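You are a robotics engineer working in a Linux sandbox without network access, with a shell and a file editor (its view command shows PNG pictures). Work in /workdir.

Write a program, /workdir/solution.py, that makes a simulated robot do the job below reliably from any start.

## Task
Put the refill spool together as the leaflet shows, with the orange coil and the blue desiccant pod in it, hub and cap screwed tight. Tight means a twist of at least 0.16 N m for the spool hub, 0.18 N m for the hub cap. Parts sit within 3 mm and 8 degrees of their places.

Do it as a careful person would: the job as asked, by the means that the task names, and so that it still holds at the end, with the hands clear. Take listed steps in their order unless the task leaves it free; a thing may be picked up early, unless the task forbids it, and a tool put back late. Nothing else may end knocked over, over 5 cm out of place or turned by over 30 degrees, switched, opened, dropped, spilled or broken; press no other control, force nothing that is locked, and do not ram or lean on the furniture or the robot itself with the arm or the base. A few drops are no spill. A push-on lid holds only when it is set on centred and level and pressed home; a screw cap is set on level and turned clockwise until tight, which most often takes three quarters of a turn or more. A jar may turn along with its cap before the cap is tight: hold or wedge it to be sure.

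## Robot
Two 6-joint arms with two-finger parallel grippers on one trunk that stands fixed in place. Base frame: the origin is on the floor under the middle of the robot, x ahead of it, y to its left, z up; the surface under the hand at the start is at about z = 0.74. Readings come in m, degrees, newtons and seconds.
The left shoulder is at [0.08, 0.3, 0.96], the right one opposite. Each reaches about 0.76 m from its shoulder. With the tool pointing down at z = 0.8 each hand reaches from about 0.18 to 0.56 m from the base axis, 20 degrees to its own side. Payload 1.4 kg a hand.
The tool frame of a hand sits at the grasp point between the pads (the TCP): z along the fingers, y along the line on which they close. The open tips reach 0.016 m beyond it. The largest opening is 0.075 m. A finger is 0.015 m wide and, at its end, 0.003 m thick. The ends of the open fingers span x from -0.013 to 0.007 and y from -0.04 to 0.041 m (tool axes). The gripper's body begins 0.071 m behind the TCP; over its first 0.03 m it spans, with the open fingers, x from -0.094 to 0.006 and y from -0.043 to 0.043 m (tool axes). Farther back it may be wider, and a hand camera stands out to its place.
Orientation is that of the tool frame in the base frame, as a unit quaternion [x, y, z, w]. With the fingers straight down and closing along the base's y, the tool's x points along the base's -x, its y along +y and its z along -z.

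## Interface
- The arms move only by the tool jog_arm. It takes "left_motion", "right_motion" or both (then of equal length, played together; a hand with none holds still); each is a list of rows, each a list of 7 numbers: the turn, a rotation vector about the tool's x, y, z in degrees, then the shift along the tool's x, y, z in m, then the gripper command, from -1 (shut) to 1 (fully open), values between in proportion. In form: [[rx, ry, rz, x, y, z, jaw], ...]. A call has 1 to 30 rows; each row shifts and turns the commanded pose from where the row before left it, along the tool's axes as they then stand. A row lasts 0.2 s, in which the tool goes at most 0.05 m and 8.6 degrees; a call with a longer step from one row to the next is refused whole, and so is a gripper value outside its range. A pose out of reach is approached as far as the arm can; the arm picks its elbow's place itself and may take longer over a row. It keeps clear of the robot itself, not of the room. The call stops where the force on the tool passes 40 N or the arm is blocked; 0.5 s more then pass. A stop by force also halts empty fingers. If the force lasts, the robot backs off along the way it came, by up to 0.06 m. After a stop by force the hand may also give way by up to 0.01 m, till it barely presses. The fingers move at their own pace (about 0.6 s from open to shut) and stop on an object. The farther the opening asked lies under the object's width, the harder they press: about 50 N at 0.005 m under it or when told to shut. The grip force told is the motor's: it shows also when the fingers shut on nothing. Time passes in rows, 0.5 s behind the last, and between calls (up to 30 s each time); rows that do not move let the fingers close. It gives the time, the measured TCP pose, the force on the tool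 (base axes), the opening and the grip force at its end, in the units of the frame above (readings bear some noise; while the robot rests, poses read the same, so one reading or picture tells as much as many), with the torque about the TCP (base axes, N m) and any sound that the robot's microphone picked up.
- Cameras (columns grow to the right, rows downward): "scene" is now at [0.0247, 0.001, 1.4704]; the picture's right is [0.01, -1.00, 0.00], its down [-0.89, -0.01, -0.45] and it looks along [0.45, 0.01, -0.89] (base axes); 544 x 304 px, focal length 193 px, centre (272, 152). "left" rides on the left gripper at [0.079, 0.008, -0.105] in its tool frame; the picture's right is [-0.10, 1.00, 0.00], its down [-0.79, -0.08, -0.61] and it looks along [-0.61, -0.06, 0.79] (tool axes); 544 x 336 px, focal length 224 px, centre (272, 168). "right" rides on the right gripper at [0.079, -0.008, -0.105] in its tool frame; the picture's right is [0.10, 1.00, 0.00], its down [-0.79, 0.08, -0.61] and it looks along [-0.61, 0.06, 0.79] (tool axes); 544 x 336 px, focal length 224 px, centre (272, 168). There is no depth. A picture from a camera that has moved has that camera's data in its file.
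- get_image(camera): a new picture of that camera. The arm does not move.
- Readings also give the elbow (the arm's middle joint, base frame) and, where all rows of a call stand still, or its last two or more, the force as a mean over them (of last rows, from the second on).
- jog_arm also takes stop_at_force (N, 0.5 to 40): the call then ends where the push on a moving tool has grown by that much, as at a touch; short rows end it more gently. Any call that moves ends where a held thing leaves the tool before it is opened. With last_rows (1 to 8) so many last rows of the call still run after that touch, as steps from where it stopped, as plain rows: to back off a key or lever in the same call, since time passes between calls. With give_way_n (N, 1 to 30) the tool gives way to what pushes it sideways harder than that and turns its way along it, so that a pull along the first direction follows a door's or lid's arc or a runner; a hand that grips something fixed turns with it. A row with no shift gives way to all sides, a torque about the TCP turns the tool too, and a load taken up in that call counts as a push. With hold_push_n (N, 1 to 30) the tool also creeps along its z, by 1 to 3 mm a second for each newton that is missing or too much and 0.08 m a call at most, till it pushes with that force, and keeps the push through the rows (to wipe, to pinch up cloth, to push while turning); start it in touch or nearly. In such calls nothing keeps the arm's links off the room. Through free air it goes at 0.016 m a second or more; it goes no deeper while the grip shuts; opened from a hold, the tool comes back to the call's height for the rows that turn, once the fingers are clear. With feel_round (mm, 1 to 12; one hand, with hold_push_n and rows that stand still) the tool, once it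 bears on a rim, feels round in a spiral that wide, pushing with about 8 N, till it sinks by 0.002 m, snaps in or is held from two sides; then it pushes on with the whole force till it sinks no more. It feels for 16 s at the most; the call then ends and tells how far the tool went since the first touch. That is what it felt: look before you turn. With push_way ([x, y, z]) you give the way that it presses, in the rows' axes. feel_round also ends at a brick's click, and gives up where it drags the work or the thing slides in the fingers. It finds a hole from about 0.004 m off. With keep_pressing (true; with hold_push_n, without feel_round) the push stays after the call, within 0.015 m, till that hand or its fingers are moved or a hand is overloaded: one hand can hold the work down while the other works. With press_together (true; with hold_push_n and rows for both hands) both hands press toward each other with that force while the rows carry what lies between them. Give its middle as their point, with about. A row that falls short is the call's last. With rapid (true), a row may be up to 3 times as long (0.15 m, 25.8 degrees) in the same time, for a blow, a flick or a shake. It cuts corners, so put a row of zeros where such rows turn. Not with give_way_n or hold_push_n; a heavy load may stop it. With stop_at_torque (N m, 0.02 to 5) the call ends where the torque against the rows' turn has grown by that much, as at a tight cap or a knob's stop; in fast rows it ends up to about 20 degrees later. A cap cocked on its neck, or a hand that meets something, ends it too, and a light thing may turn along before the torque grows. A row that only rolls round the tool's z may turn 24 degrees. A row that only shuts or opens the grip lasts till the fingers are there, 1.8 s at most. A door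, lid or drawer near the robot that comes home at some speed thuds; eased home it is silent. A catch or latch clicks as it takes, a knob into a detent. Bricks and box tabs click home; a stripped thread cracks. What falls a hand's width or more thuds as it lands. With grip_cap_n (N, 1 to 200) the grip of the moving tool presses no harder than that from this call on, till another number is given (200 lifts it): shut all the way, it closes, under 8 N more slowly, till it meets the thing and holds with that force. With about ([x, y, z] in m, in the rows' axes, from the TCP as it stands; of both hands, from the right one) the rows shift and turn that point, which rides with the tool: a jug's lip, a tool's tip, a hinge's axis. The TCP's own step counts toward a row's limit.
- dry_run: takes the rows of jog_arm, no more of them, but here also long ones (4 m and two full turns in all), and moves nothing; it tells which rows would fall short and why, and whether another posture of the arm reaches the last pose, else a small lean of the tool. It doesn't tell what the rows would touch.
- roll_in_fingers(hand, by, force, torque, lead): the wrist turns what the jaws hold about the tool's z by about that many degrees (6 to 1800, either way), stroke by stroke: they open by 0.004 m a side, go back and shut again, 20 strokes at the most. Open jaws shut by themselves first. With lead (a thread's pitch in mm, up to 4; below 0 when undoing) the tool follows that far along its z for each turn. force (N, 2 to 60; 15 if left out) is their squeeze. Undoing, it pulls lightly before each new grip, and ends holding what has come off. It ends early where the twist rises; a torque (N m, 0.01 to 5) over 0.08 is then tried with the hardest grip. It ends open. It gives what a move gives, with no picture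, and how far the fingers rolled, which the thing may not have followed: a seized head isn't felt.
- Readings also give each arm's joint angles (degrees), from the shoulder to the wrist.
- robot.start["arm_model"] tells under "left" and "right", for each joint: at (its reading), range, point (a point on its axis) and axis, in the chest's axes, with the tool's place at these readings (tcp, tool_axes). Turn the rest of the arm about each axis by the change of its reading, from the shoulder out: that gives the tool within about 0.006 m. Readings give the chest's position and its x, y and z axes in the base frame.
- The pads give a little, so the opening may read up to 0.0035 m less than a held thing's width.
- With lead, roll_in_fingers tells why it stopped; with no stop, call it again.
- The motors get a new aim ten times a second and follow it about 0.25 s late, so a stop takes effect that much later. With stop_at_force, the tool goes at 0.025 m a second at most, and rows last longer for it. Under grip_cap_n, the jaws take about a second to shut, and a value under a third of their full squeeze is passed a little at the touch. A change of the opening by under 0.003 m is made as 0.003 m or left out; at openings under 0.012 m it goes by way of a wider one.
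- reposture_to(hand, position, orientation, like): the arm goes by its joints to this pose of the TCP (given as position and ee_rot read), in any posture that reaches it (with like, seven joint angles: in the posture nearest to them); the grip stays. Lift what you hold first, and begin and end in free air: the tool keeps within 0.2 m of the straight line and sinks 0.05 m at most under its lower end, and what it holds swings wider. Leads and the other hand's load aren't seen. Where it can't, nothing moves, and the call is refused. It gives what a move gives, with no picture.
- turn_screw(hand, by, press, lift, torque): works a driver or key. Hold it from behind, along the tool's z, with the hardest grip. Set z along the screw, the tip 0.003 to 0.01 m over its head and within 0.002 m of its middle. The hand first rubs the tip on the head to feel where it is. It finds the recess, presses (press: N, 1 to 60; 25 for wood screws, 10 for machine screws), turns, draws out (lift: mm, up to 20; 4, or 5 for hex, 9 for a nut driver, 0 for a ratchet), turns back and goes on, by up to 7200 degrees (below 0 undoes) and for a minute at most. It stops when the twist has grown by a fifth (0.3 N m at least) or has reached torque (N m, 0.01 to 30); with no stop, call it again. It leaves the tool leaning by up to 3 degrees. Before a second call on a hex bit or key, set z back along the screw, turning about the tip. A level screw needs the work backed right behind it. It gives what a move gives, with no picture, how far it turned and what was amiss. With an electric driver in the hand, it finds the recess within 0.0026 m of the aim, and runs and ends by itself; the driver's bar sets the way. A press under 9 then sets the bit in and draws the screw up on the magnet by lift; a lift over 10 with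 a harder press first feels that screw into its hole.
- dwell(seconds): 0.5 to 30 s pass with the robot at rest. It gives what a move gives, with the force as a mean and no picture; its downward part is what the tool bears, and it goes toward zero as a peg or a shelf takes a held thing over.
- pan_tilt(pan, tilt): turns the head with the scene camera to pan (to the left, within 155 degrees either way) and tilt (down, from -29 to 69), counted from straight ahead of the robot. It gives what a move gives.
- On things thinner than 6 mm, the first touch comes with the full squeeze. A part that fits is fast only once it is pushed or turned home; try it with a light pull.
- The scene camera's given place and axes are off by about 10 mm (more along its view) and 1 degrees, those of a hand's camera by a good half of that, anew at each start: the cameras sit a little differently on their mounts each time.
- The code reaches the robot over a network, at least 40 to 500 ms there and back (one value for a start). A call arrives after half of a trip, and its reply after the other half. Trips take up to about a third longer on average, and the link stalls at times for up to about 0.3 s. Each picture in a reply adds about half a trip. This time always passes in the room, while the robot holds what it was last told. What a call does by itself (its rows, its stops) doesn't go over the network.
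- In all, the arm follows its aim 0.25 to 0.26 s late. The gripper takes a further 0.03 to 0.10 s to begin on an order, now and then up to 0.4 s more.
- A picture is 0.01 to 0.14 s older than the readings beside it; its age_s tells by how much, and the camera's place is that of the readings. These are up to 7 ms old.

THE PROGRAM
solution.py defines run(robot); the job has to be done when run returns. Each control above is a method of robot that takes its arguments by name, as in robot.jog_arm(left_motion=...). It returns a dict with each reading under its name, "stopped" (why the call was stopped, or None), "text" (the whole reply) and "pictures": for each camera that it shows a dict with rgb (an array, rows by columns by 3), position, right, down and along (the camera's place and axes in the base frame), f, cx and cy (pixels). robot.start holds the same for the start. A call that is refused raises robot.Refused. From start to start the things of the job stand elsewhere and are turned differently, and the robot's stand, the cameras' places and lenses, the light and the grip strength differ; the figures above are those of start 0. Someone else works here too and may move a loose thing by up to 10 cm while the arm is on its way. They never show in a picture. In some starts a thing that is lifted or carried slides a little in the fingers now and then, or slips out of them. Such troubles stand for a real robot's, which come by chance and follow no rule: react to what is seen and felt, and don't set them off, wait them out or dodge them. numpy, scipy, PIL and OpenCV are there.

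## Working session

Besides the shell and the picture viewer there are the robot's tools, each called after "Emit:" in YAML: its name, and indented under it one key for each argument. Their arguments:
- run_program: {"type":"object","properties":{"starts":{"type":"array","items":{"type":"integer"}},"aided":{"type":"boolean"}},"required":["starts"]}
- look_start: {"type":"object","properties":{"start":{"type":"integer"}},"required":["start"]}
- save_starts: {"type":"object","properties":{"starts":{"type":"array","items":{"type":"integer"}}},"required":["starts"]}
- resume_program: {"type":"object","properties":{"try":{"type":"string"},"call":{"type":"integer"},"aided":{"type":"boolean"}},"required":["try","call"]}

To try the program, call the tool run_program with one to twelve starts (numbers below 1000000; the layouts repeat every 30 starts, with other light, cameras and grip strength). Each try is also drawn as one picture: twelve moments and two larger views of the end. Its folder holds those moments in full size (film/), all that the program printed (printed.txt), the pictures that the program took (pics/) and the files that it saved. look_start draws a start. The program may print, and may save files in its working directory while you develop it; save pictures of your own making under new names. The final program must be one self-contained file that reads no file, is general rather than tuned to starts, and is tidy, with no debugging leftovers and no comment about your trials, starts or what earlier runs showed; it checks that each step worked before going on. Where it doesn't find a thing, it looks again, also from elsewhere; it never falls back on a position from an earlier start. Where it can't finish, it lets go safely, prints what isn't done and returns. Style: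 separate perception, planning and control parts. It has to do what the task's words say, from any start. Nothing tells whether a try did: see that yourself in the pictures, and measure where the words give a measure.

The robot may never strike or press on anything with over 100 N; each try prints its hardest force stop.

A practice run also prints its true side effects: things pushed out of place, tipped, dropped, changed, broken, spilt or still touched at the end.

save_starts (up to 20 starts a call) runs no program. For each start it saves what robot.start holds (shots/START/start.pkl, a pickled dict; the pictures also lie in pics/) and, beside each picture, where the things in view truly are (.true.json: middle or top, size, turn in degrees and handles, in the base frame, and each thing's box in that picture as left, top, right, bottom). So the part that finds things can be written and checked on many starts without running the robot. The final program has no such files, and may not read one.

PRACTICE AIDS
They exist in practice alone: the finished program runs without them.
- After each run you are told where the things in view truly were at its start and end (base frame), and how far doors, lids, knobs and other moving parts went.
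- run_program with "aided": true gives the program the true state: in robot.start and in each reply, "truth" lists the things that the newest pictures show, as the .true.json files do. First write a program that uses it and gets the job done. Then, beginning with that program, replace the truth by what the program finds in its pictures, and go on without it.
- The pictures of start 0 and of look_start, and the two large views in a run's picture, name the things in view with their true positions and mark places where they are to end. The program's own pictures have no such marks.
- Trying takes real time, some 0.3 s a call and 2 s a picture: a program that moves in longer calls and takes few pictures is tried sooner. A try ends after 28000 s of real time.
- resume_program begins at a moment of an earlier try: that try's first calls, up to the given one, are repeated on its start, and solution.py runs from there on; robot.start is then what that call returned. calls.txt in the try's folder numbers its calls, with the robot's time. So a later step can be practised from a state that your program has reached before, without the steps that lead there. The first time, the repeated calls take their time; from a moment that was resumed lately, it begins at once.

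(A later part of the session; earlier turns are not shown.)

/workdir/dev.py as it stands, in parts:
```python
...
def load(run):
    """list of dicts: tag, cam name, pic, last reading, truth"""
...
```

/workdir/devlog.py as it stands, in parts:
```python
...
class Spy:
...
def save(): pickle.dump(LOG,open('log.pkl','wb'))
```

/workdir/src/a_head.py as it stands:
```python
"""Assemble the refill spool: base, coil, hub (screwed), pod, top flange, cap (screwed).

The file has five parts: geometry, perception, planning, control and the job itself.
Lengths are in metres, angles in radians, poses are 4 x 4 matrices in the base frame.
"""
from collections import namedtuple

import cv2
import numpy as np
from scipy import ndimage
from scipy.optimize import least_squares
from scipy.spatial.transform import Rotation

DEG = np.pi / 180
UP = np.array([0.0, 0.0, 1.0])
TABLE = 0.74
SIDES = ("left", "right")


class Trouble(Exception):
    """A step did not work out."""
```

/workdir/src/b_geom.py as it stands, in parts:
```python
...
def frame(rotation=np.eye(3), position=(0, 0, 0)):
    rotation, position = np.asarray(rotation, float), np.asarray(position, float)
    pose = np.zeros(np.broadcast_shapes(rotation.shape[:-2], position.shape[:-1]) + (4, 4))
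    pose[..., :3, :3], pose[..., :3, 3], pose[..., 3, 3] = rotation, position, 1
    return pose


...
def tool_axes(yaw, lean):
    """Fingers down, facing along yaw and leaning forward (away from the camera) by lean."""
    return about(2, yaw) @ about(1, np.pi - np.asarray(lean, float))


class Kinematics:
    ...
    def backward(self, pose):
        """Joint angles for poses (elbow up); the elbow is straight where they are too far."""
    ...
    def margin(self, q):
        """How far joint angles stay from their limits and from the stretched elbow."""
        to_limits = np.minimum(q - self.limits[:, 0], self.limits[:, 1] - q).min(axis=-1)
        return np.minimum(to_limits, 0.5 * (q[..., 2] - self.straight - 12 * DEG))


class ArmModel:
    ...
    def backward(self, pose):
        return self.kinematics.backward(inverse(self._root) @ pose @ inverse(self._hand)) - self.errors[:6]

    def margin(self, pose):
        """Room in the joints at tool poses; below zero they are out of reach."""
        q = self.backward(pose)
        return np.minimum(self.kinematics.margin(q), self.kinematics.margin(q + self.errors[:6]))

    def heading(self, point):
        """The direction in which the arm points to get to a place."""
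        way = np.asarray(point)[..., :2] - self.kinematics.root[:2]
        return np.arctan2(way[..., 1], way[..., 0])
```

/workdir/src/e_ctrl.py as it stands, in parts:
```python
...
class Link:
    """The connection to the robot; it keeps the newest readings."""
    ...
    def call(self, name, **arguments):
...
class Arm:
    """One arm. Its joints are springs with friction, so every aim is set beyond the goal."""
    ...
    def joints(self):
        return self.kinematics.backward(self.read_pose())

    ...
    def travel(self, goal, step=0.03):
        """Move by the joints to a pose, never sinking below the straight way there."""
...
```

```bash
cd /workdir && cat src/e_ctrl.py devlog.py exp4.py dev.py vis0.py mont.py
```

```text
# ======================================================================================
# Control
# ======================================================================================

class Link:
    """The connection to the robot; it keeps the newest readings."""

    def __init__(self, robot):
        self.robot, self.readings = robot, robot.start

    def call(self, name, **arguments):
        try:
            reply = getattr(self.robot, name)(**arguments)
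        except self.robot.Refused as refusal:
            raise Trouble(f"{name} was refused: {refusal}") from refusal
        if "left_position" in reply:
            self.readings = reply
        return reply


class Arm:
    """One arm. Its joints are springs with friction, so every aim is set beyond the goal."""

    STIFFNESS = np.array([80.0, 80.0, 80.0, 10.0, 10.0, 10.0])
    FRICTION = np.array([0.35, 1.1, 1.0, 0.7, 0.6, 0.55]) * DEG
    FULL_GAP = 0.075

    def __init__(self, link, side):
        self.link, self.side = link, side
        start = link.robot.start
        self.kinematics = Kinematics(start["arm_model"][side], np.round(start["chest position"], 3))
        self.model = ArmModel(self.kinematics)
        self.aim = self.read_pose()
        self.lag = {1: self.FRICTION.copy(), -1: self.FRICTION.copy()}
        self.opening = self.FULL_GAP
        self.load = None

    # ---- readings

    def read_pose(self):
        readings = self.link.readings
        return frame(Rotation.from_quat(readings[self.side + "_ee_rot"]).as_matrix(),
                     readings[self.side + "_position"])

    def joints(self):
        return self.kinematics.backward(self.read_pose())

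    def pose(self):
        return self.model.forward(self.joints())

    def gap(self):
        return self.link.readings[self.side + "_finger_gap"]

    # ---- aims

    def play(self, aims, **options):
        """Send the motors through these joint aims, one row each or more for long steps."""
        jaw = float(np.clip(2 * self.opening / self.FULL_GAP - 1, -1, 1))
        rows = []
        for q in aims:
            start, goal = self.aim, self.kinematics.forward(q)
            distance, angle = apart(start, goal)
            count = int(max(distance / 0.045, angle / (8 * DEG))) + 1
            for i in range(1, count + 1):
                pose = blend(start, goal, i / count)
                step = inverse(self.aim) @ pose
                rows.append([*map(float, turn_of(step[:3, :3]) / DEG), *map(float, step[:3, 3]), jaw])
                self.aim = pose
        for first in range(0, len(rows), 30):
            reply = self.link.call("jog_arm", **{self.side + "_motion": rows[first:first + 30]}, **options)
            if reply["stopped"]:
                raise Trouble(f"the {self.side} arm was stopped: {reply['stopped']}")

    def bearing(self, q):
        """The aim at which the joints rest at q with what the hand carries."""
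        if self.load is None:
            return q
        weight, centre = self.load
        point = carry(self.kinematics.forward(q), centre[None])[0]
        return q + self.kinematics.joint_torques(q, point, weight * UP) / self.STIFFNESS

    def lead(self, way):
        """How far the aims must run ahead of joints that are to move this way."""
        return np.clip(way / (0.08 * DEG), -1, 1) * np.where(way > 0, self.lag[1], self.lag[-1])

    def follow(self, path, learn=True):
        """Take the joints along a path, let them come to rest and ease off the lead."""
        path = np.vstack([self.joints(), path])
        ways = np.diff(path, axis=0)
        if len(ways) > 1:
            ways *= 4
        aims = [self.bearing(q) + self.lead(way) for q, way in zip(path[1:], ways)]
        first = [self.bearing(path[0]) + 0.8 * self.lead(ways[0])] if len(ways) > 1 else []
        self.play(first + aims + aims[-1:] * 3 + [self.bearing(path[-1])])
        short = path[-1] - self.joints()
        for sign, lag in self.lag.items():
            pushed = (sign * ways[-1] > 0.08 * DEG) & learn
            lag[pushed] += 0.7 * sign * short[pushed]
            np.clip(lag, 0.3 * self.FRICTION, 2.2 * self.FRICTION, out=lag)

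    def settle(self, goal, within=0.0007, tries=5):
        """Correct the joints until the tool is this near to its goal."""
        q = self.model.backward(goal)
        for _ in range(tries):
            distance, angle = apart(self.pose(), goal)
            if distance < within and angle < within / 0.1:
                break
            self.follow([q])
        return apart(self.pose(), goal)[0]

    def slide(self, goal, step=0.008, learn=True):
        """Move the tool along a straight line."""
        start = self.pose()
        distance, angle = apart(start, goal)
        count = int(max(distance / step, angle * 0.2 / step)) + 1
        self.follow([self.model.backward(blend(start, goal, i / count)) for i in range(1, count + 1)], learn)

    def travel(self, goal, step=0.03):
        """Move by the joints to a pose, never sinking below the straight way there."""
        start, first, last = self.pose(), self.joints(), self.model.backward(goal)
        distance, angle = apart(start, goal)
        count = int(max(distance / step, angle * 0.22 / step)) + 3
        path = []
        for share in 0.5 - 0.5 * np.cos(np.pi * np.arange(1, count + 1) / count):
            q = first + share * (last - first)
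            pose = self.model.forward(q)
            lifted = raised(pose, max(0, blend(start, goal, share)[2, 3] - pose[2, 3]))
            path.append(self.model.backward(lifted) if self.model.margin(lifted) > 0 else q)
        self.follow(path, learn=False)

    def set_opening(self, opening, **options):
        self.opening = opening
        self.play([self.kinematics.backward(self.aim)] * 2, **options)


import pickle
np.set_printoptions(precision=4, suppress=True, linewidth=200)
LOG=[];TRUTH={}
class Spy:
    def __init__(s,robot):
        s.r=robot;s.start=robot.start;s.Refused=robot.Refused;s.n=0;s.note('start',{},robot.start)
    def note(s,name,kw,rep):
        for t in rep.get('truth') or []: TRUTH[t['name']]=t
        LOG.append((name,kw,rep));return rep
    def __getattr__(s,name):
        def f(**kw):
            s.n+=1
            return s.note(name,kw,getattr(s.r,name)(**kw))
        return f
def save(): pickle.dump(LOG,open('log.pkl','wb'))
def run(robot):
    link=Link(Spy(robot));L=Arm(link,'left');R=Arm(link,'right')
    out=open('out.txt','w')
    def P(*a): print(*a,file=out,flush=True)
    rng=np.random.default_rng(0)
    try:
        P('fk check',apart(L.kinematics.forward(L.joints()),L.read_pose()),L.joints()/DEG,link.readings['left_joint angles'])
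        for k in range(6):
            g=frame(tool_axes(rng.uniform(-60,60)*DEG,rng.uniform(0,30)*DEG),[rng.uniform(.35,.5),rng.uniform(.2,.4),.90])
            def e(g): return '%s %.2f'%(((L.pose()-g)[:3,3]*1000).round(1),apart(L.pose(),g)[1]/DEG)
            L.travel(g); s='travel '+e(g)
            for i in range(3): L.follow([L.model.backward(g)]); s+=' | '+e(g)
            P(s); s='   down'
            for dz in (.03,.01,.01,.005):
                g=raised(g,-dz);L.slide(g);s+=' | '+e(g)
            P(s); s='   nudge'
            for i in range(3):
                g=shifted(g,np.r_[rng.normal(size=2)*.002,0]);L.follow([L.model.backward(g)]);s+=' | '+e(g)
            P(s);P('   ',(L.lag[1]/DEG).round(2),(L.lag[-1]/DEG).round(2))
        # stiffness: press on the table
        L.set_opening(0)
        for yaw,lean,x in ((0,15,.40),(0,30,.45),(80,30,.40)):
            g=frame(tool_axes(yaw*DEG,lean*DEG),[x,.45,.80]);L.travel(raised(g,.03));L.slide(raised(g,-.035))
            g=raised(g,-.035);q0=L.model.backward(g);pt=carry(g,np.array([[0,0,.016]]))[0]
            for F in (0,4,8,12,16,20,24,16,8,0):
                a=q0+L.kinematics.joint_torques(q0,pt,-F*UP)/L.STIFFNESS
                L.play([a]*5)
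                q=L.joints();pt2=carry(L.read_pose(),np.array([[0,0,.016]]))[0];Fm=np.array(link.readings['left_mean force'])
                P(F,(pt2*1000).round(1),'dq',((a-q)/DEG).round(2),'F',Fm,'T',link.readings['left_wrist_torque'],'tau/N',L.kinematics.joint_torques(q,pt2,-UP).round(3))
            L.slide(raised(g,.06))
        L.set_opening(.075)
        # hub close-ups
        hub=np.array(TRUTH['spool hub']['centre']);hy=TRUTH['spool hub']['yaw']*DEG
        L.travel(frame(tool_axes(0,15*DEG),[.4,.35,.9]))
        for yaw,lean,back,z in ((0,15,.03,.80),(0,25,.0,.785),(-50,15,.0,.79),(70,15,0,.79),(0,0,-.02,.79)):
            Rm=tool_axes(yaw*DEG,lean*DEG);g=frame(Rm,np.r_[hub[:2]-(Rm[:2,0]*(0.035-back)),z])
            L.travel(raised(g,.05));L.slide(g);link.call('get_image',camera='left');L.slide(raised(g,.05))
        # side view of the left gripper
        L.travel(frame(tool_axes(0,0),[.4,.12,.92]))
        R.travel(frame(tool_axes(80*DEG,45*DEG),[.37,-.12,.98]));link.call('get_image',camera='right')
        L.travel(frame(tool_axes(80*DEG,0),[.4,.12,.92]));link.call('get_image',camera='right')
        L.travel(frame(tool_axes(-90*DEG,0),[.4,.10,.92]));link.call('get_image',camera='right')
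    finally:
        save()
import pickle,cv2,numpy as np
from kin import *
from mont import mont
np.set_printoptions(precision=4, suppress=True, linewidth=200)
def load(run):
    """list of dicts: tag, cam name, pic, last reading, truth"""
    log=pickle.load(open(f'runs/{run}/log.pkl','rb'))
    out=[];last=log[0][1];truth={}
    for tag,r in log:
        if 'left_position' in r: last=r
        for t in r.get('truth') or []: truth[t['name']]=t
        if tag.startswith('pic'):
            for c,p in r['pictures'].items():
                out.append(dict(tag=tag[4:],cam=c,pic=p,rd=last,truth=dict(truth)))
    return log[0][1],out
import numpy as np, cv2, pickle
from scipy.ndimage import gaussian_filter1d
from kin import rotv, logr, Rot
NOM={'left':(np.array([0.0792,0.0078,-0.105]),np.array([-0.0975,0.9952,0]),np.array([-0.6095,-0.0597,0.7905])),
     'right':(np.array([0.0792,-0.0078,-0.105]),np.array([0.0975,0.9952,0]),np.array([-0.6095,0.0597,0.7905]))}
def mount(h):
    c,r,a=NOM[h]; r=r/np.linalg.norm(r); a=a-r*(a@r); a/=np.linalg.norm(a)
    return c,np.c_[r,np.cross(a,r),a]
OUT=np.array([(-44.3,2.0,-27.5),(-17.7,0.2,1.6),(-5.2,0.1,15.5),(4.8,0.3,15.9),(5.5,2.8,16.0),(5.6,7.4,-10.5),(5.9,23.4,-49.9)])/1000
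def edges(img,uv,n,reach,signed=True):
    s=np.arange(-reach-3,reach+3.01,0.5); t=np.c_[-n[:,1],n[:,0]]
    prof=0
    for k in (-1,0,1):
        P=(uv[:,None]+s[None,:,None]*n[:,None]+0.7*k*t[:,None]).astype(np.float32)
        prof=prof+cv2.remap(img,P[...,0],P[...,1],cv2.INTER_LINEAR,borderMode=cv2.BORDER_REPLICATE)/3
    d=-gaussian_filter1d(prof,1.6,axis=1,order=1)*2
    if d.ndim==3: d=np.linalg.norm(d,axis=2)
    sc=d*np.exp(-0.5*(s/reach)**2); sc[:,abs(s)>reach]=-1e9
    i=sc.argmax(1); r=np.arange(len(i))
    for _ in range(2):
        i=np.clip(i+(d[r,i+1]>d[r,i])*1-((d[r,i-1]>d[r,i])&(d[r,i+1]<=d[r,i]))*1,2,len(s)-3)
    a,b,c=d[r,i-1],d[r,i],d[r,i+1]
    off=s[i]+0.5*np.clip(0.5*(a-c)/np.minimum(a-2*b+c,-1e-9),-1,1)
    return off,b
def cast(o,D,steps,bore):
    """nearest hit distance of rays (part frame)"""
    best=np.full(len(D),np.inf)
    a=D[:,0]**2+D[:,1]**2+1e-12;b=o[0]*D[:,0]+o[1]*D[:,1];c=o[0]**2+o[1]**2
    walls=[(r,z0,z1,-1) for r,z0,z1 in steps]+([(bore,steps[0][1],steps[-1][2],1)] if bore else [])
    for r,z0,z1,sg in walls:
        disc=b*b-a*(c-r*r);t=(-b+sg*np.sqrt(np.maximum(disc,0)))/a;z=o[2]+t*D[:,2]
        best=np.where((disc>0)&(t>0)&(z>=z0)&(z<=z1),np.minimum(best,t),best)
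    for r,z0,z1 in steps:
        for z in (z0,z1):
            t=(z-o[2])/np.where(abs(D[:,2])<1e-9,1e-9,D[:,2]);rr=a*t*t+2*b*t+c
            best=np.where((t>0)&(rr<=r*r)&(rr>=bore*bore),np.minimum(best,t),best)
    return best
import sys,cv2,numpy as np
def mont(ims,cols,out,scale=1,labels=None):
    ims=[cv2.resize(i,None,fx=scale,fy=scale,interpolation=cv2.INTER_CUBIC) if scale!=1 else i.copy() for i in ims]
    H=max(i.shape[0] for i in ims);W=max(i.shape[1] for i in ims)
    rows=(len(ims)+cols-1)//cols
    M=np.zeros((rows*H,cols*W,3),np.uint8)
    for k,i in enumerate(ims):
        if labels: cv2.putText(i,str(labels[k]),(4,14),0,0.5,(0,255,255),1)
        M[k//cols*H:k//cols*H+i.shape[0],k%cols*W:k%cols*W+i.shape[1]]=i
    cv2.imwrite(out,M)
if __name__=='__main__':
    cols=int(sys.argv[1]);sc=float(sys.argv[2]);fs=sys.argv[3:]
    mont([cv2.imread(f) for f in fs],cols,'tmp/m.png',sc,[f.split('/')[-1] for f in fs])
```

```bash
cd /workdir && cat tmp/ba.py tmp/fing3.py; ls runs; ls runs/007_start1 | head -30
```

```text
import sys; sys.path.insert(0,'.')
from dev import *
from vis0 import *
# geometry: name -> dict of named dims
G=dict(bR=.065,bT=.003,cR=.056,cH=.034,cI=.0215,fR=.065,fT=.003,fI=.021,fH=.012,fC=.024,pR=.014,pH=.05,kR=.0245,kH=.021,f=224.4,cx=271.5,cy=167.5,k1=0.)
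def shapes(G):
    return {'spool base':([(G['bR'],0,G['bT']),(.0165,G['bT'],.017)],0),
     'filament coil':([(G['cR'],0,G['cH'])],G['cI']),
     'top flange':([(G['fR'],0,G['fT']),(G['fC'],G['fT'],G['fH'])],G['fI']),
     'desiccant pod':([(G['pR'],0,G['pH'])],0),'hub cap':([(G['kR'],0,G['kH'])],0)}
CH={'spool base':[-1/3]*3,'top flange':[-1/3]*3,'filament coil':[1,0,-1],'hub cap':[.5,.5,-1],'desiccant pod':[-1,0,1]}
circ={'spool base':[('bR',None,1),('bR','bT',1)],'top flange':[('fR',None,1),('fR','fT',1),('fI',None,-1),('fI','fH',-1)],
      'filament coil':[('cR',None,1),('cR','cH',1)],'desiccant pod':[('pR',None,1),('pR','pH',1)],'hub cap':[('kR',None,1),('kR','kH',1)]}
def proj(X,c,R,G):
    Y=(X-c)@R; xy=Y[:,:2]/Y[:,2:]
    return G['f']*xy*(1+G['k1']*(xy**2).sum(1,keepdims=True))+[G['cx'],G['cy']]
V,MM=pickle.load(open('tmp/mounts.pkl','rb'))
def gmask(h,m,gap):
    c,R=mount(h);R=rotv(m[3:])@R;c=c+m[:3]+[0,0,.0007]
    M=np.zeros((336,544),np.uint8)
    for s in (-1,1):
        W=np.vstack([OUT,[[.006,.028,-.068],[.006,0,-.068],[-.07,0,-.06]]]);W[:,1]=s*(W[:,1]+gap/2)
        cv2.fillPoly(M,[cv2.convexHull(proj(W,c,R,G).astype(np.int32))],1)
    M[262:]=1
    return cv2.dilate(M,np.ones((9,9),np.uint8)),c,R
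frames=[]
for st in (0,1,8):
    s,P=load(f'006_start{st}')
    for p in P:
        if p['tag']!='cal': continue
        h=p['cam'];mask,c,R=gmask(h,MM[st,h],.075)
        Rt=Rot.from_quat(p['rd'][h+'_ee_rot']).as_matrix();pt=np.array(p['rd'][h+'_position'])
        frames.append(dict(st=st,h=h,im=p['pic']['rgb'].astype(np.float32),mask=mask,c=pt+Rt@c,R=Rt@R,mc=c,mR=R,pt=pt,Rt=Rt,rd=p['rd'],T={k:np.r_[v['centre'][:2],.74] for k,v in p['truth'].items() if k in CH}))
OFF={(f['st'],k):np.zeros(2) for f in frames for k in f['T']}
def pts(f,name,spec,ang,G,OFF):
    r,z,sg=spec
    return f['T'][name]+np.r_[OFF[f['st'],name],0]+np.c_[G[r]*np.cos(ang),G[r]*np.sin(ang),np.full(len(ang),G[z] if z else 0)]
def measure(f,reach,names):
    out=[];S=shapes(G)
    for name in names:
        if name not in f['T']: continue
        ch=f['im']@np.array(CH[name],np.float32)
        for spec in circ[name]:
            n=int(G[spec[0]]*1500);ang=np.arange(n)*2*np.pi/n
            X=pts(f,name,spec,ang,G,OFF)
            if ((X-f['c'])@f['R'][:,2]).min()<0.03: continue
            uv=proj(X,f['c'],f['R'],G);t=proj(pts(f,name,spec,ang+.01,G,OFF),f['c'],f['R'],G)-uv;t/=np.linalg.norm(t,axis=1)[:,None]
            nn=np.c_[t[:,1],-t[:,0]]
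            def hit(uv):
                D=np.c_[(uv-[G['cx'],G['cy']])/G['f'],np.ones(len(uv))]@f['R'].T
                return [cast(f['c']-f['T'][k]-np.r_[OFF[f['st'],k],0],D,*S[k]) for k in [name]+[k for k in f['T'] if k!=name]]
            A=hit(uv+.3*nn);B=hit(uv-.3*nn)
            ia=np.isfinite(A[0]);ib=np.isfinite(B[0])
            nn[ia]*=-1
            ok=(ia!=ib)&np.all([~np.isfinite(a) for a in A[1:]],0)&(uv>6).all(1)&(uv<[538,330]).all(1)
            iu=np.clip(uv.round().astype(int),0,[543,335]);ok&=f['mask'][iu[:,1],iu[:,0]]==0
            if ok.sum()<3: continue
            off,stn=edges(ch,uv[ok],nn[ok],reach)
            g=stn>0.4*np.percentile(stn,70)
            g&=stn>2
            out.append((name,spec,ang[ok][g],(uv[ok]+off[:,None]*nn[ok])[g],nn[ok][g]))
    return out
def resid(f,ms,c,R,G,OFF):
    return np.concatenate([((proj(pts(f,name,spec,ang,G,OFF),c,R,G)-e)*n).sum(1) for name,spec,ang,e,n in ms])
def jcam(f,ms):
    r=resid(f,ms,f['c'],f['R'],G,OFF);J=[]
    for j in range(6):
        d=np.zeros(6);d[j]=1e-5
        J.append((resid(f,ms,f['c']+d[:3],rotv(d[3:])@f['R'],G,OFF)-r)/1e-5)
    return r,np.array(J).T
big=['spool base','filament coil','top flange']
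for f in frames:
    f['c0']=f['c'].copy();f['R0']=f['R'].copy()
    for reach in (25,20,12,8,5,3,2,2):
        ms=measure(f,reach,big if reach>6 else list(CH))
        for gn in range(3):
            r,J=jcam(f,ms);w=1/(1+(r/(reach*.3))**2)/(reach*.3)**2
            Pr=np.diag([1/.015**2]*3+[1/.07**2]*3);x=np.r_[f['c']-f['c0'],logr(f['R']@f['R0'].T)]
            d=-np.linalg.solve(J.T@(J*w[:,None])+Pr,J.T@(w*r)+Pr@x)
            f['c']=f['c']+d[:3];f['R']=rotv(d[3:])@f['R']
    f['rms']=np.median(abs(r));f['n']=len({m[0] for m in ms if len(m[2])>15})
print(np.round([f['rms'] for f in frames],2))
good=[f for f in frames if f['rms']<0.6]
gk=[k for k in G if k not in ('fC','cI')+tuple(sys.argv[1:])];ok=list(OFF);G0=dict(G)
sig=np.array([{'f':2,'cx':1,'cy':1,'k1':.02}.get(k,.001) for k in gk]+[.0003]*(2*len(ok)))
for it in range(5):
    H=np.diag(1/sig**2);x=np.r_[[G[k]-G0[k] for k in gk],np.ravel([OFF[k] for k in ok])];g=H@x;back=[]
    for f in good:
        ms=measure(f,2,list(CH));r,J=jcam(f,ms);K=np.zeros((len(r),len(sig)))
        for j,k in enumerate(gk):
            G2=dict(G);G2[k]+=1e-5;K[:,j]=(resid(f,ms,f['c'],f['R'],G2,OFF)-r)/1e-5
        for j,k in enumerate(ok):
            if k[0]!=f['st']: continue
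            for a in (0,1):
                O=dict(OFF);O[k]=OFF[k]+np.eye(2)[a]*1e-5;K[:,len(gk)+2*j+a]=(resid(f,ms,f['c'],f['R'],G,O)-r)/1e-5
        w=1/(1+(r/.4)**2)/1.0**2
        A=J.T@(J*w[:,None])+Pr*1e-2;B=J.T@(K*w[:,None]);a=J.T@(w*r);Ai=np.linalg.inv(A)
        H+=K.T@(K*w[:,None])-B.T@Ai@B;g+=K.T@(w*r)-B.T@Ai@a;back.append((Ai,B,a));f['rms']=np.median(abs(r));f['cov']=Ai
    d=-np.linalg.solve(H,g)
    for j,k in enumerate(gk): G[k]+=d[j]
    for j,k in enumerate(ok): OFF[k]=OFF[k]+d[len(gk)+2*j:][:2]
    for f,(Ai,B,a) in zip(good,back):
        e=-Ai@(a+B@d);f['c']=f['c']+e[:3];f['R']=rotv(e[3:])@f['R']
    print(np.median([f['rms'] for f in good]))
print({k:round(float(v*(1000 if abs(v)<.1 else 1)),2) for k,v in G.items()})
for f in good: del f['im'],f['mask']
pickle.dump(good,open('tmp/frames.pkl','wb'))
import sys; sys.path.insert(0,'.'); sys.path.insert(0,'tmp')
from dev import *
from fing import mount
from scipy.ndimage import gaussian_filter1d
from scipy.optimize import least_squares
from scipy.sparse import lil_matrix
def edges(img,uv,n,reach):
    s=np.arange(-reach-3,reach+3.01,0.5); t=np.c_[-n[:,1],n[:,0]]
    prof=0
    for k in (-1,0,1):
        P=(uv[:,None]+s[None,:,None]*n[:,None]+0.7*k*t[:,None]).astype(np.float32)
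        prof=prof+cv2.remap(img,P[...,0],P[...,1],cv2.INTER_LINEAR,borderMode=cv2.BORDER_REPLICATE)/3
    d=gaussian_filter1d(prof,1.6,axis=1,order=1)*2
    sc=d*np.exp(-0.5*(s/reach)**2); sc[:,abs(s)>reach]=-1e9
    i=sc.argmax(1); r=np.arange(len(i))
    for _ in range(2):
        i=np.clip(i+(d[r,i+1]>d[r,i])*1-((d[r,i-1]>d[r,i])&(d[r,i+1]<=d[r,i]))*1,2,len(s)-3)
    a,b,c=d[r,i-1],d[r,i],d[r,i+1]
    off=s[i]+0.5*np.clip(0.5*(a-c)/np.minimum(a-2*b+c,-1e-9),-1,1)
    return off,b
V0=np.array([[-.043,.002,-.029],[-.0125,0,.002],[-.005,0,.008],[.0055,0,.011],[.006,.003,.011],[.006,.0052,-.010],[.006,.0085,-.022],[.006,.020,-.051]])
NS=[10,2,3,2,5,3,10]
def samples(V,gap):
    X=[];T=[]
    for side in (-1,1):
        W=V.copy();W[:,1]=side*(W[:,1]+gap/2)
        for i,n in enumerate(NS):
            for a in (np.arange(n)+.5)/n:
                X.append(W[i]*(1-a)+W[i+1]*a);T.append((W[i+1]-W[i])*side)
    return np.array(X),np.array(T)
def proj(X,h,m):
    c,R=mount(h);R=rotv(m[3:])@R;Y=(X-c-m[:3])@R
    return 224.4*Y[:,:2]/Y[:,2:]+[271.5,167.5]
data=[];keys={}
for i in range(30):
    s=pickle.load(open(f'shots/{i}/start.pkl','rb'))
    for h in ('left','right'):
        keys[i,h]=len(keys); data.append((keys[i,h],h,s['pictures'][h]['rgb'],s[h+'_finger_gap']))
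for st in (0,1,8):
    s,P=load(f'006_start{st}')
    for p in P:
        if p['tag']=='jaw' and p['rd'][p['cam']+'_finger_gap']>0.01: data.append((keys[st,p['cam']],p['cam'],p['pic']['rgb'],p['rd'][p['cam']+'_finger_gap']))
data=[(k,h,im.astype(np.float32).max(2),g) for k,h,im,g in data]
M=np.zeros((len(keys),6));V=V0.copy()
sig=np.array([.004]*3+[.01]*3)
def measure(k,h,im,g,reach):
    X,T=samples(V,g);uv=proj(X,h,M[k]);t=proj(X+1e-3*T,h,M[k])-uv;t/=np.linalg.norm(t,axis=1)[:,None]
    n=np.c_[t[:,1],-t[:,0]]
    off,st=edges(im,uv,n,reach)
    return uv+off[:,None]*n,n,(st>0.05*np.median(im))*1.
for it,reach in enumerate((14,8,4,2.5,2,2,2)):
    ms=[measure(*d,reach) for d in data]
    free=it>=3
    def res(x):
        Mx=x[:M.size].reshape(-1,6)*sig;Vx=V0+x[M.size:].reshape(-1,3)*.003 if free else V
        r=[];cache={}
        for (k,h,im,g),(e,n,w) in zip(data,ms):
            if g not in cache: cache[g]=samples(Vx,g)[0]
            r.append(((proj(cache[g],h,Mx[k])-e)*n).sum(1)*w/0.4)
        return np.concatenate(r),x
    x=np.r_[(M/sig).ravel(),((V-V0)/.003).ravel()]
    for gn in range(3):
        r,_=res(x);N=len(ms[0][2]);J=np.zeros((len(r),len(x)))
        for j in range(6):
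            y=x.copy();y[j:M.size:6]+=1e-3;d=(res(y)[0]-r)/1e-3
            for i,dd in enumerate(data): J[i*N:(i+1)*N,dd[0]*6+j]=d[i*N:(i+1)*N]
        if free:
            for j in range(M.size,len(x)):
                y=x.copy();y[j]+=1e-3;J[:,j]=(res(y)[0]-r)/1e-3
        w=1/(1+(r/(reach*.7))**2)
        x-=np.linalg.solve(J.T@(J*w[:,None])+np.eye(len(x)),J.T@(w*r)+x)
    M=x[:M.size].reshape(-1,6)*sig
    if free: V=V0+x[M.size:].reshape(-1,3)*.003
    print(reach,np.median(abs(r[r!=0]))*.4)
print((V*1000).round(1))
for j,h in enumerate(('left','right')):
    print(h,'mean',(M[j::2].mean(0)*[1e3,1e3,1e3,57,57,57]).round(2),'std',(M[j::2].std(0)*[1e3,1e3,1e3,57,57,57]).round(2))
for st in (0,1,8):
    for h in ('left','right'): print(st,h,(M[keys[st,h]]*[1e3,1e3,1e3,57,57,57]).round(1))
pickle.dump((V,{k:M[i] for k,i in keys.items()}),open('tmp/mounts.pkl','wb'))
002_start1
004_start0
005_start0
006_start0
006_start1
006_start8
007_start1
calls.txt
film
film.png
log.pkl
out.txt
pics
printed.txt
solution.py
```

View /workdir/start0/pics/000_scene.png

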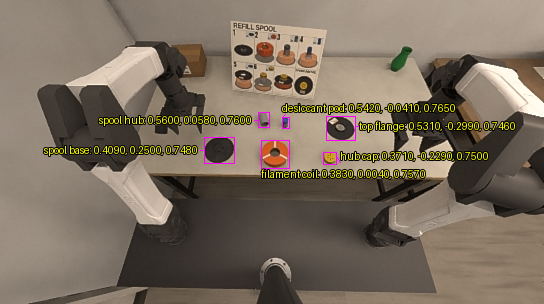

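```bash
cd /workdir && python3 mont.py 2 1.5 runs/007_start1/pics/142_left.png runs/007_start1/pics/147_left.png runs/007_start1/pics/158_left.png runs/007_start1/pics/167_right.png; cat shots/1/pics/000_scene.true.json | python3 -c "
import json,sys
d=json.load(sys.stdin)
for t in (d if isinstance(d,list) else d.get('things',d)): print(t)"; cat runs/007_start1/calls.txt | head -5
```

```text
{'name': 'spool base', 'centre': [0.336, 0.128, 0.748], 'size': [0.131, 0.131, 0.017], 'yaw': 176.0, 'tilt': 0, 'foot_top_z': [0.74, 0.757], 'box': [246, 151, 280, 182]}
{'name': 'filament coil', 'centre': [0.497, 0.165, 0.757], 'size': [0.114, 0.114, 0.034], 'yaw': -78.0, 'tilt': 0, 'foot_top_z': [0.74, 0.774], 'box': [250, 116, 277, 142]}
{'name': 'desiccant pod', 'centre': [0.41, -0.136, 0.765], 'size': [0.029, 0.028, 0.05], 'yaw': -91.0, 'tilt': 0, 'foot_top_z': [0.74, 0.79], 'box': [328, 154, 339, 166]}
{'name': 'top flange', 'centre': [0.436, -0.269, 0.746], 'size': [0.132, 0.132, 0.012], 'yaw': -23.0, 'tilt': 0, 'foot_top_z': [0.74, 0.752], 'box': [349, 149, 384, 180]}
{'name': 'spool hub', 'centre': [0.335, 0.283, 0.76], 'size': [0.041, 0.041, 0.054], 'yaw': -92.0, 'tilt': 90, 'foot_top_z': [0.74, 0.781], 'box': [216, 150, 233, 163]}
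{'name': 'hub cap', 'centre': [0.311, -0.12, 0.75], 'size': [0.05, 0.05, 0.021], 'yaw': 58.0, 'tilt': 0, 'foot_top_z': [0.74, 0.761], 'box': [319, 177, 333, 192]}
1 3.1 s jog_arm
2 4.9 s jog_arm
3 6.7 s jog_arm
4 8.5 s jog_arm
5 11.2 s jog_arm
```

View /workdir/tmp/m.png

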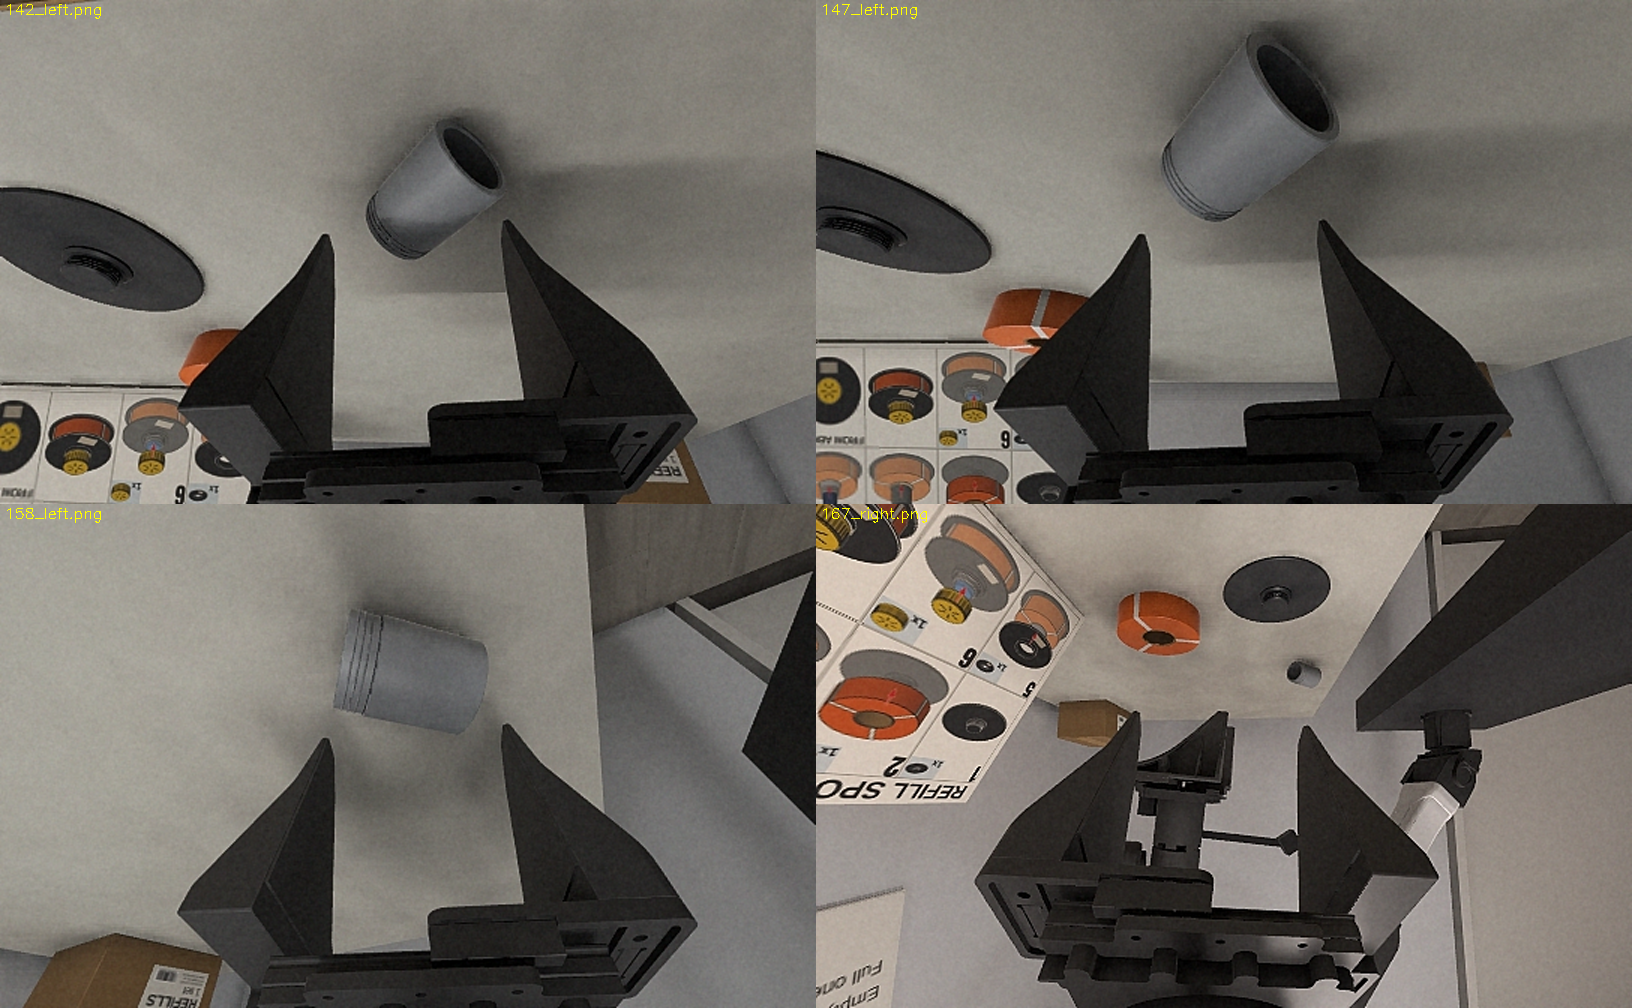

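```bash
cd /workdir && cat > exp5.py <<'EOF'
def run(robot):
    link=Link(Spy(robot));A={s:Arm(link,s) for s in SIDES}
    rng=np.random.default_rng(int(abs(link.readings['left_position'][0])*1e4))
    def park(a):
        sg=1 if a.side=='left' else -1
        a.travel(frame(tool_axes(sg*45*DEG,0),[.25,sg*.52,.96]))
    try:
        for a in A.values():
            link.call('get_image',camera=a.side) if 0 else None
            park(a)
        link.call('pan_tilt',pan=0,tilt=56)
        link.call('get_image',camera='scene')
        for a in A.values():
            link.call('get_image',camera=a.side)
            sg=1 if a.side=='left' else -1
            cands=[]
            for n in ('spool base','filament coil','top flange','spool hub','hub cap','desiccant pod'):
                if n not in TRUTH: continue
                t=np.array(TRUTH[n]['centre'])
                for yaw in (-70,-35,0,35,70):
                    for lean in (-10,10,30):
                        for d in (.12,.17):
                            Rm=tool_axes(a.model.heading(t)+yaw*DEG,lean*DEG)
                            g=frame(Rm,t-Rm[:,2]*d)
                            if a.model.margin(g)>4*DEG and g[2,3]>.85 and g[0,3]<.56 and sg*g[1,3]>-.1 and g[0,3]>.25: cands.append((n,g,a.model.backward(g)))
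            big=[c for c in cands if c[0] in ('spool base','filament coil','top flange')]
            pick=[]
            if big:
                Q=np.array([c[2] for c in big])*[1.5,1.5,1.5,1,1,.7];dist=np.linalg.norm(Q-Q.mean(0),axis=1)
                for k in range(8):
                    i=dist.argmax();pick.append(big[i]);d=np.linalg.norm(Q-Q[i],axis=1);dist=d if k==0 else np.minimum(dist,d)
            hub=[c for c in cands if c[0]=='spool hub']
            if hub: pick+=[hub[i] for i in rng.choice(len(hub),2)]
            a.travel(frame(tool_axes(0,10*DEG),[.33,sg*.3,.93]))
            while pick:
                q=a.joints();i=int(np.argmin([np.abs(c[2]-q).max() for c in pick]));c=pick.pop(i)
                a.travel(c[1]);link.call('get_image',camera=a.side)
            a.travel(frame(tool_axes(0,10*DEG),[.33,sg*.3,.93]))
            park(a)
    finally:
        save()
EOF
cat src/a_head.py src/b_geom.py src/e_ctrl.py devlog.py exp5.py > solution.py; df -h . | tail -1
```

```text
/dev/vda        252G  1.7G   80G   2% /
```

Emit:
run_program:
  starts: [30,31,32,33,34,35]
  aided: true

```text
start 30: the program ran to its end; ended at 126 s after 53 calls; force stops 0; side effects: none; picture: runs/008_start30/film.png
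truly, at the start (base frame, m): spool base middle [0.409, 0.25, 0.748], turned 29.0 degrees; filament coil middle [0.383, 0.004, 0.757], turned -120.0 degrees; desiccant pod middle [0.542, -0.041, 0.765], turned -4.0 degrees; top flange middle [0.531, -0.299, 0.746], turned 125.0 degrees; spool hub middle [0.56, 0.058, 0.76], turned -165.0 degrees; hub cap middle [0.371, -0.229, 0.75], turned -69.0 degrees
truly, at the end (base frame, m): spool base middle [0.409, 0.25, 0.748], turned 29.0 degrees; filament coil middle [0.383, 0.004, 0.757], turned -120.0 degrees; desiccant pod middle [0.542, -0.041, 0.765], turned -4.0 degrees; top flange middle [0.531, -0.299, 0.746], turned 125.0 degrees; spool hub middle [0.56, 0.058, 0.76], turned -165.0 degrees; hub cap middle [0.371, -0.229, 0.75], turned -69.0 degrees

start 31: the program ran to its end; ended at 111 s after 48 calls; force stops 0; side effects: none; picture: runs/008_start31/film.png
truly, at the start (base frame, m): spool base middle [0.336, 0.128, 0.748], turned 176.0 degrees; filament coil middle [0.497, 0.165, 0.757], turned -78.0 degrees; desiccant pod middle [0.41, -0.136, 0.765], turned -91.0 degrees; top flange middle [0.436, -0.269, 0.746], turned -23.0 degrees; spool hub middle [0.335, 0.283, 0.76], turned -92.0 degrees; hub cap middle [0.311, -0.12, 0.75], turned 58.0 degrees; spool leaflet middle [0.688, -0.061, 0.873], turned -93.0 degrees
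truly, at the end (base frame, m): spool base middle [0.336, 0.128, 0.748], turned 176.0 degrees; filament coil middle [0.497, 0.165, 0.757], turned -78.0 degrees; desiccant pod middle [0.41, -0.136, 0.765], turned -91.0 degrees; top flange middle [0.436, -0.269, 0.746], turned -23.0 degrees; spool hub middle [0.335, 0.283, 0.76], turned -92.0 degrees; hub cap middle [0.311, -0.12, 0.75], turned 58.0 degrees

start 32: the program ran to its end; ended at 112 s after 48 calls; force stops 0; side effects: none; picture: runs/008_start32/film.png
truly, at the start (base frame, m): spool base middle [0.361, -0.034, 0.748], turned 4.0 degrees; filament coil middle [0.511, 0.081, 0.757], turned -94.0 degrees; desiccant pod middle [0.413, -0.339, 0.765], turned -167.0 degrees; top flange middle [0.494, -0.21, 0.746], turned -93.0 degrees; spool hub middle [0.421, 0.352, 0.76], turned 110.0 degrees; hub cap middle [0.323, -0.176, 0.75], turned -67.0 degrees; spool leaflet middle [0.764, 0.062, 0.873], turned -96.0 degrees
truly, at the end (base frame, m): spool base middle [0.361, -0.034, 0.748], turned 4.0 degrees; filament coil middle [0.511, 0.081, 0.757], turned -94.0 degrees; desiccant pod middle [0.413, -0.339, 0.765], turned -167.0 degrees; top flange middle [0.494, -0.21, 0.746], turned -93.0 degrees; spool hub middle [0.421, 0.352, 0.76], turned 110.0 degrees; hub cap middle [0.323, -0.176, 0.75], turned -67.0 degrees

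start 33: the program ran to its end; ended at 110 s after 52 calls; force stops 0; side effects: none; picture: runs/008_start33/film.png
truly, at the start (base frame, m): spool base middle [0.593, -0.052, 0.748], turned -166.0 degrees; filament coil middle [0.692, 0.205, 0.757], turned 120.0 degrees; desiccant pod middle [0.473, 0.066, 0.765], turned -9.0 degrees; top flange middle [0.584, -0.341, 0.746], turned 69.0 degrees; spool hub middle [0.453, -0.03, 0.76], turned -167.0 degrees; hub cap middle [0.466, -0.183, 0.75], turned 82.0 degrees
truly, at the end (base frame, m): spool base middle [0.593, -0.052, 0.748], turned -166.0 degrees; filament coil middle [0.692, 0.205, 0.757], turned 120.0 degrees; desiccant pod middle [0.473, 0.066, 0.765], turned -9.0 degrees; top flange middle [0.584, -0.341, 0.746], turned 69.0 degrees; spool hub middle [0.453, -0.03, 0.76], turned -167.0 degrees; hub cap middle [0.466, -0.183, 0.75], turned 82.0 degrees

start 34: the program ran to its end; ended at 99 s after 48 calls; force stops 0; side effects: none; picture: runs/008_start34/film.png
truly, at the start (base frame, m): spool base middle [0.463, -0.041, 0.748], turned -12.0 degrees; filament coil middle [0.597, 0.14, 0.757], turned 10.0 degrees; desiccant pod middle [0.459, -0.387, 0.765], turned -75.0 degrees; top flange middle [0.527, -0.221, 0.746], turned 176.0 degrees; spool hub middle [0.604, -0.092, 0.76], turned -111.0 degrees; hub cap middle [0.392, -0.229, 0.75], turned -39.0 degrees
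truly, at the end (base frame, m): spool base middle [0.463, -0.041, 0.748], turned -12.0 degrees; filament coil middle [0.597, 0.14, 0.757], turned 10.0 degrees; desiccant pod middle [0.459, -0.387, 0.765], turned -75.0 degrees; top flange middle [0.527, -0.221, 0.746], turned 176.0 degrees; spool hub middle [0.604, -0.092, 0.76], turned -111.0 degrees; hub cap middle [0.392, -0.229, 0.75], turned -39.0 degrees

start 35: the program ran to its end; ended at 119 s after 49 calls; force stops 0; side effects: none; picture: runs/008_start35/film.png
truly, at the start (base frame, m): spool base middle [0.446, -0.135, 0.748], turned 64.0 degrees; filament coil middle [0.343, 0.08, 0.757], turned 110.0 degrees; desiccant pod middle [0.567, -0.157, 0.765], turned 95.0 degrees; top flange middle [0.48, -0.324, 0.746], turned -2.0 degrees; spool hub middle [0.522, 0.196, 0.76], turned 147.0 degrees; hub cap middle [0.295, -0.258, 0.75], turned -75.0 degrees
truly, at the end (base frame, m): spool base middle [0.446, -0.135, 0.748], turned 64.0 degrees; filament coil middle [0.343, 0.08, 0.757], turned 110.0 degrees; desiccant pod middle [0.567, -0.157, 0.765], turned 95.0 degrees; top flange middle [0.48, -0.324, 0.746], turned -2.0 degrees; spool hub middle [0.522, 0.196, 0.76], turned 147.0 degrees; hub cap middle [0.295, -0.258, 0.75], turned -75.0 degrees
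```

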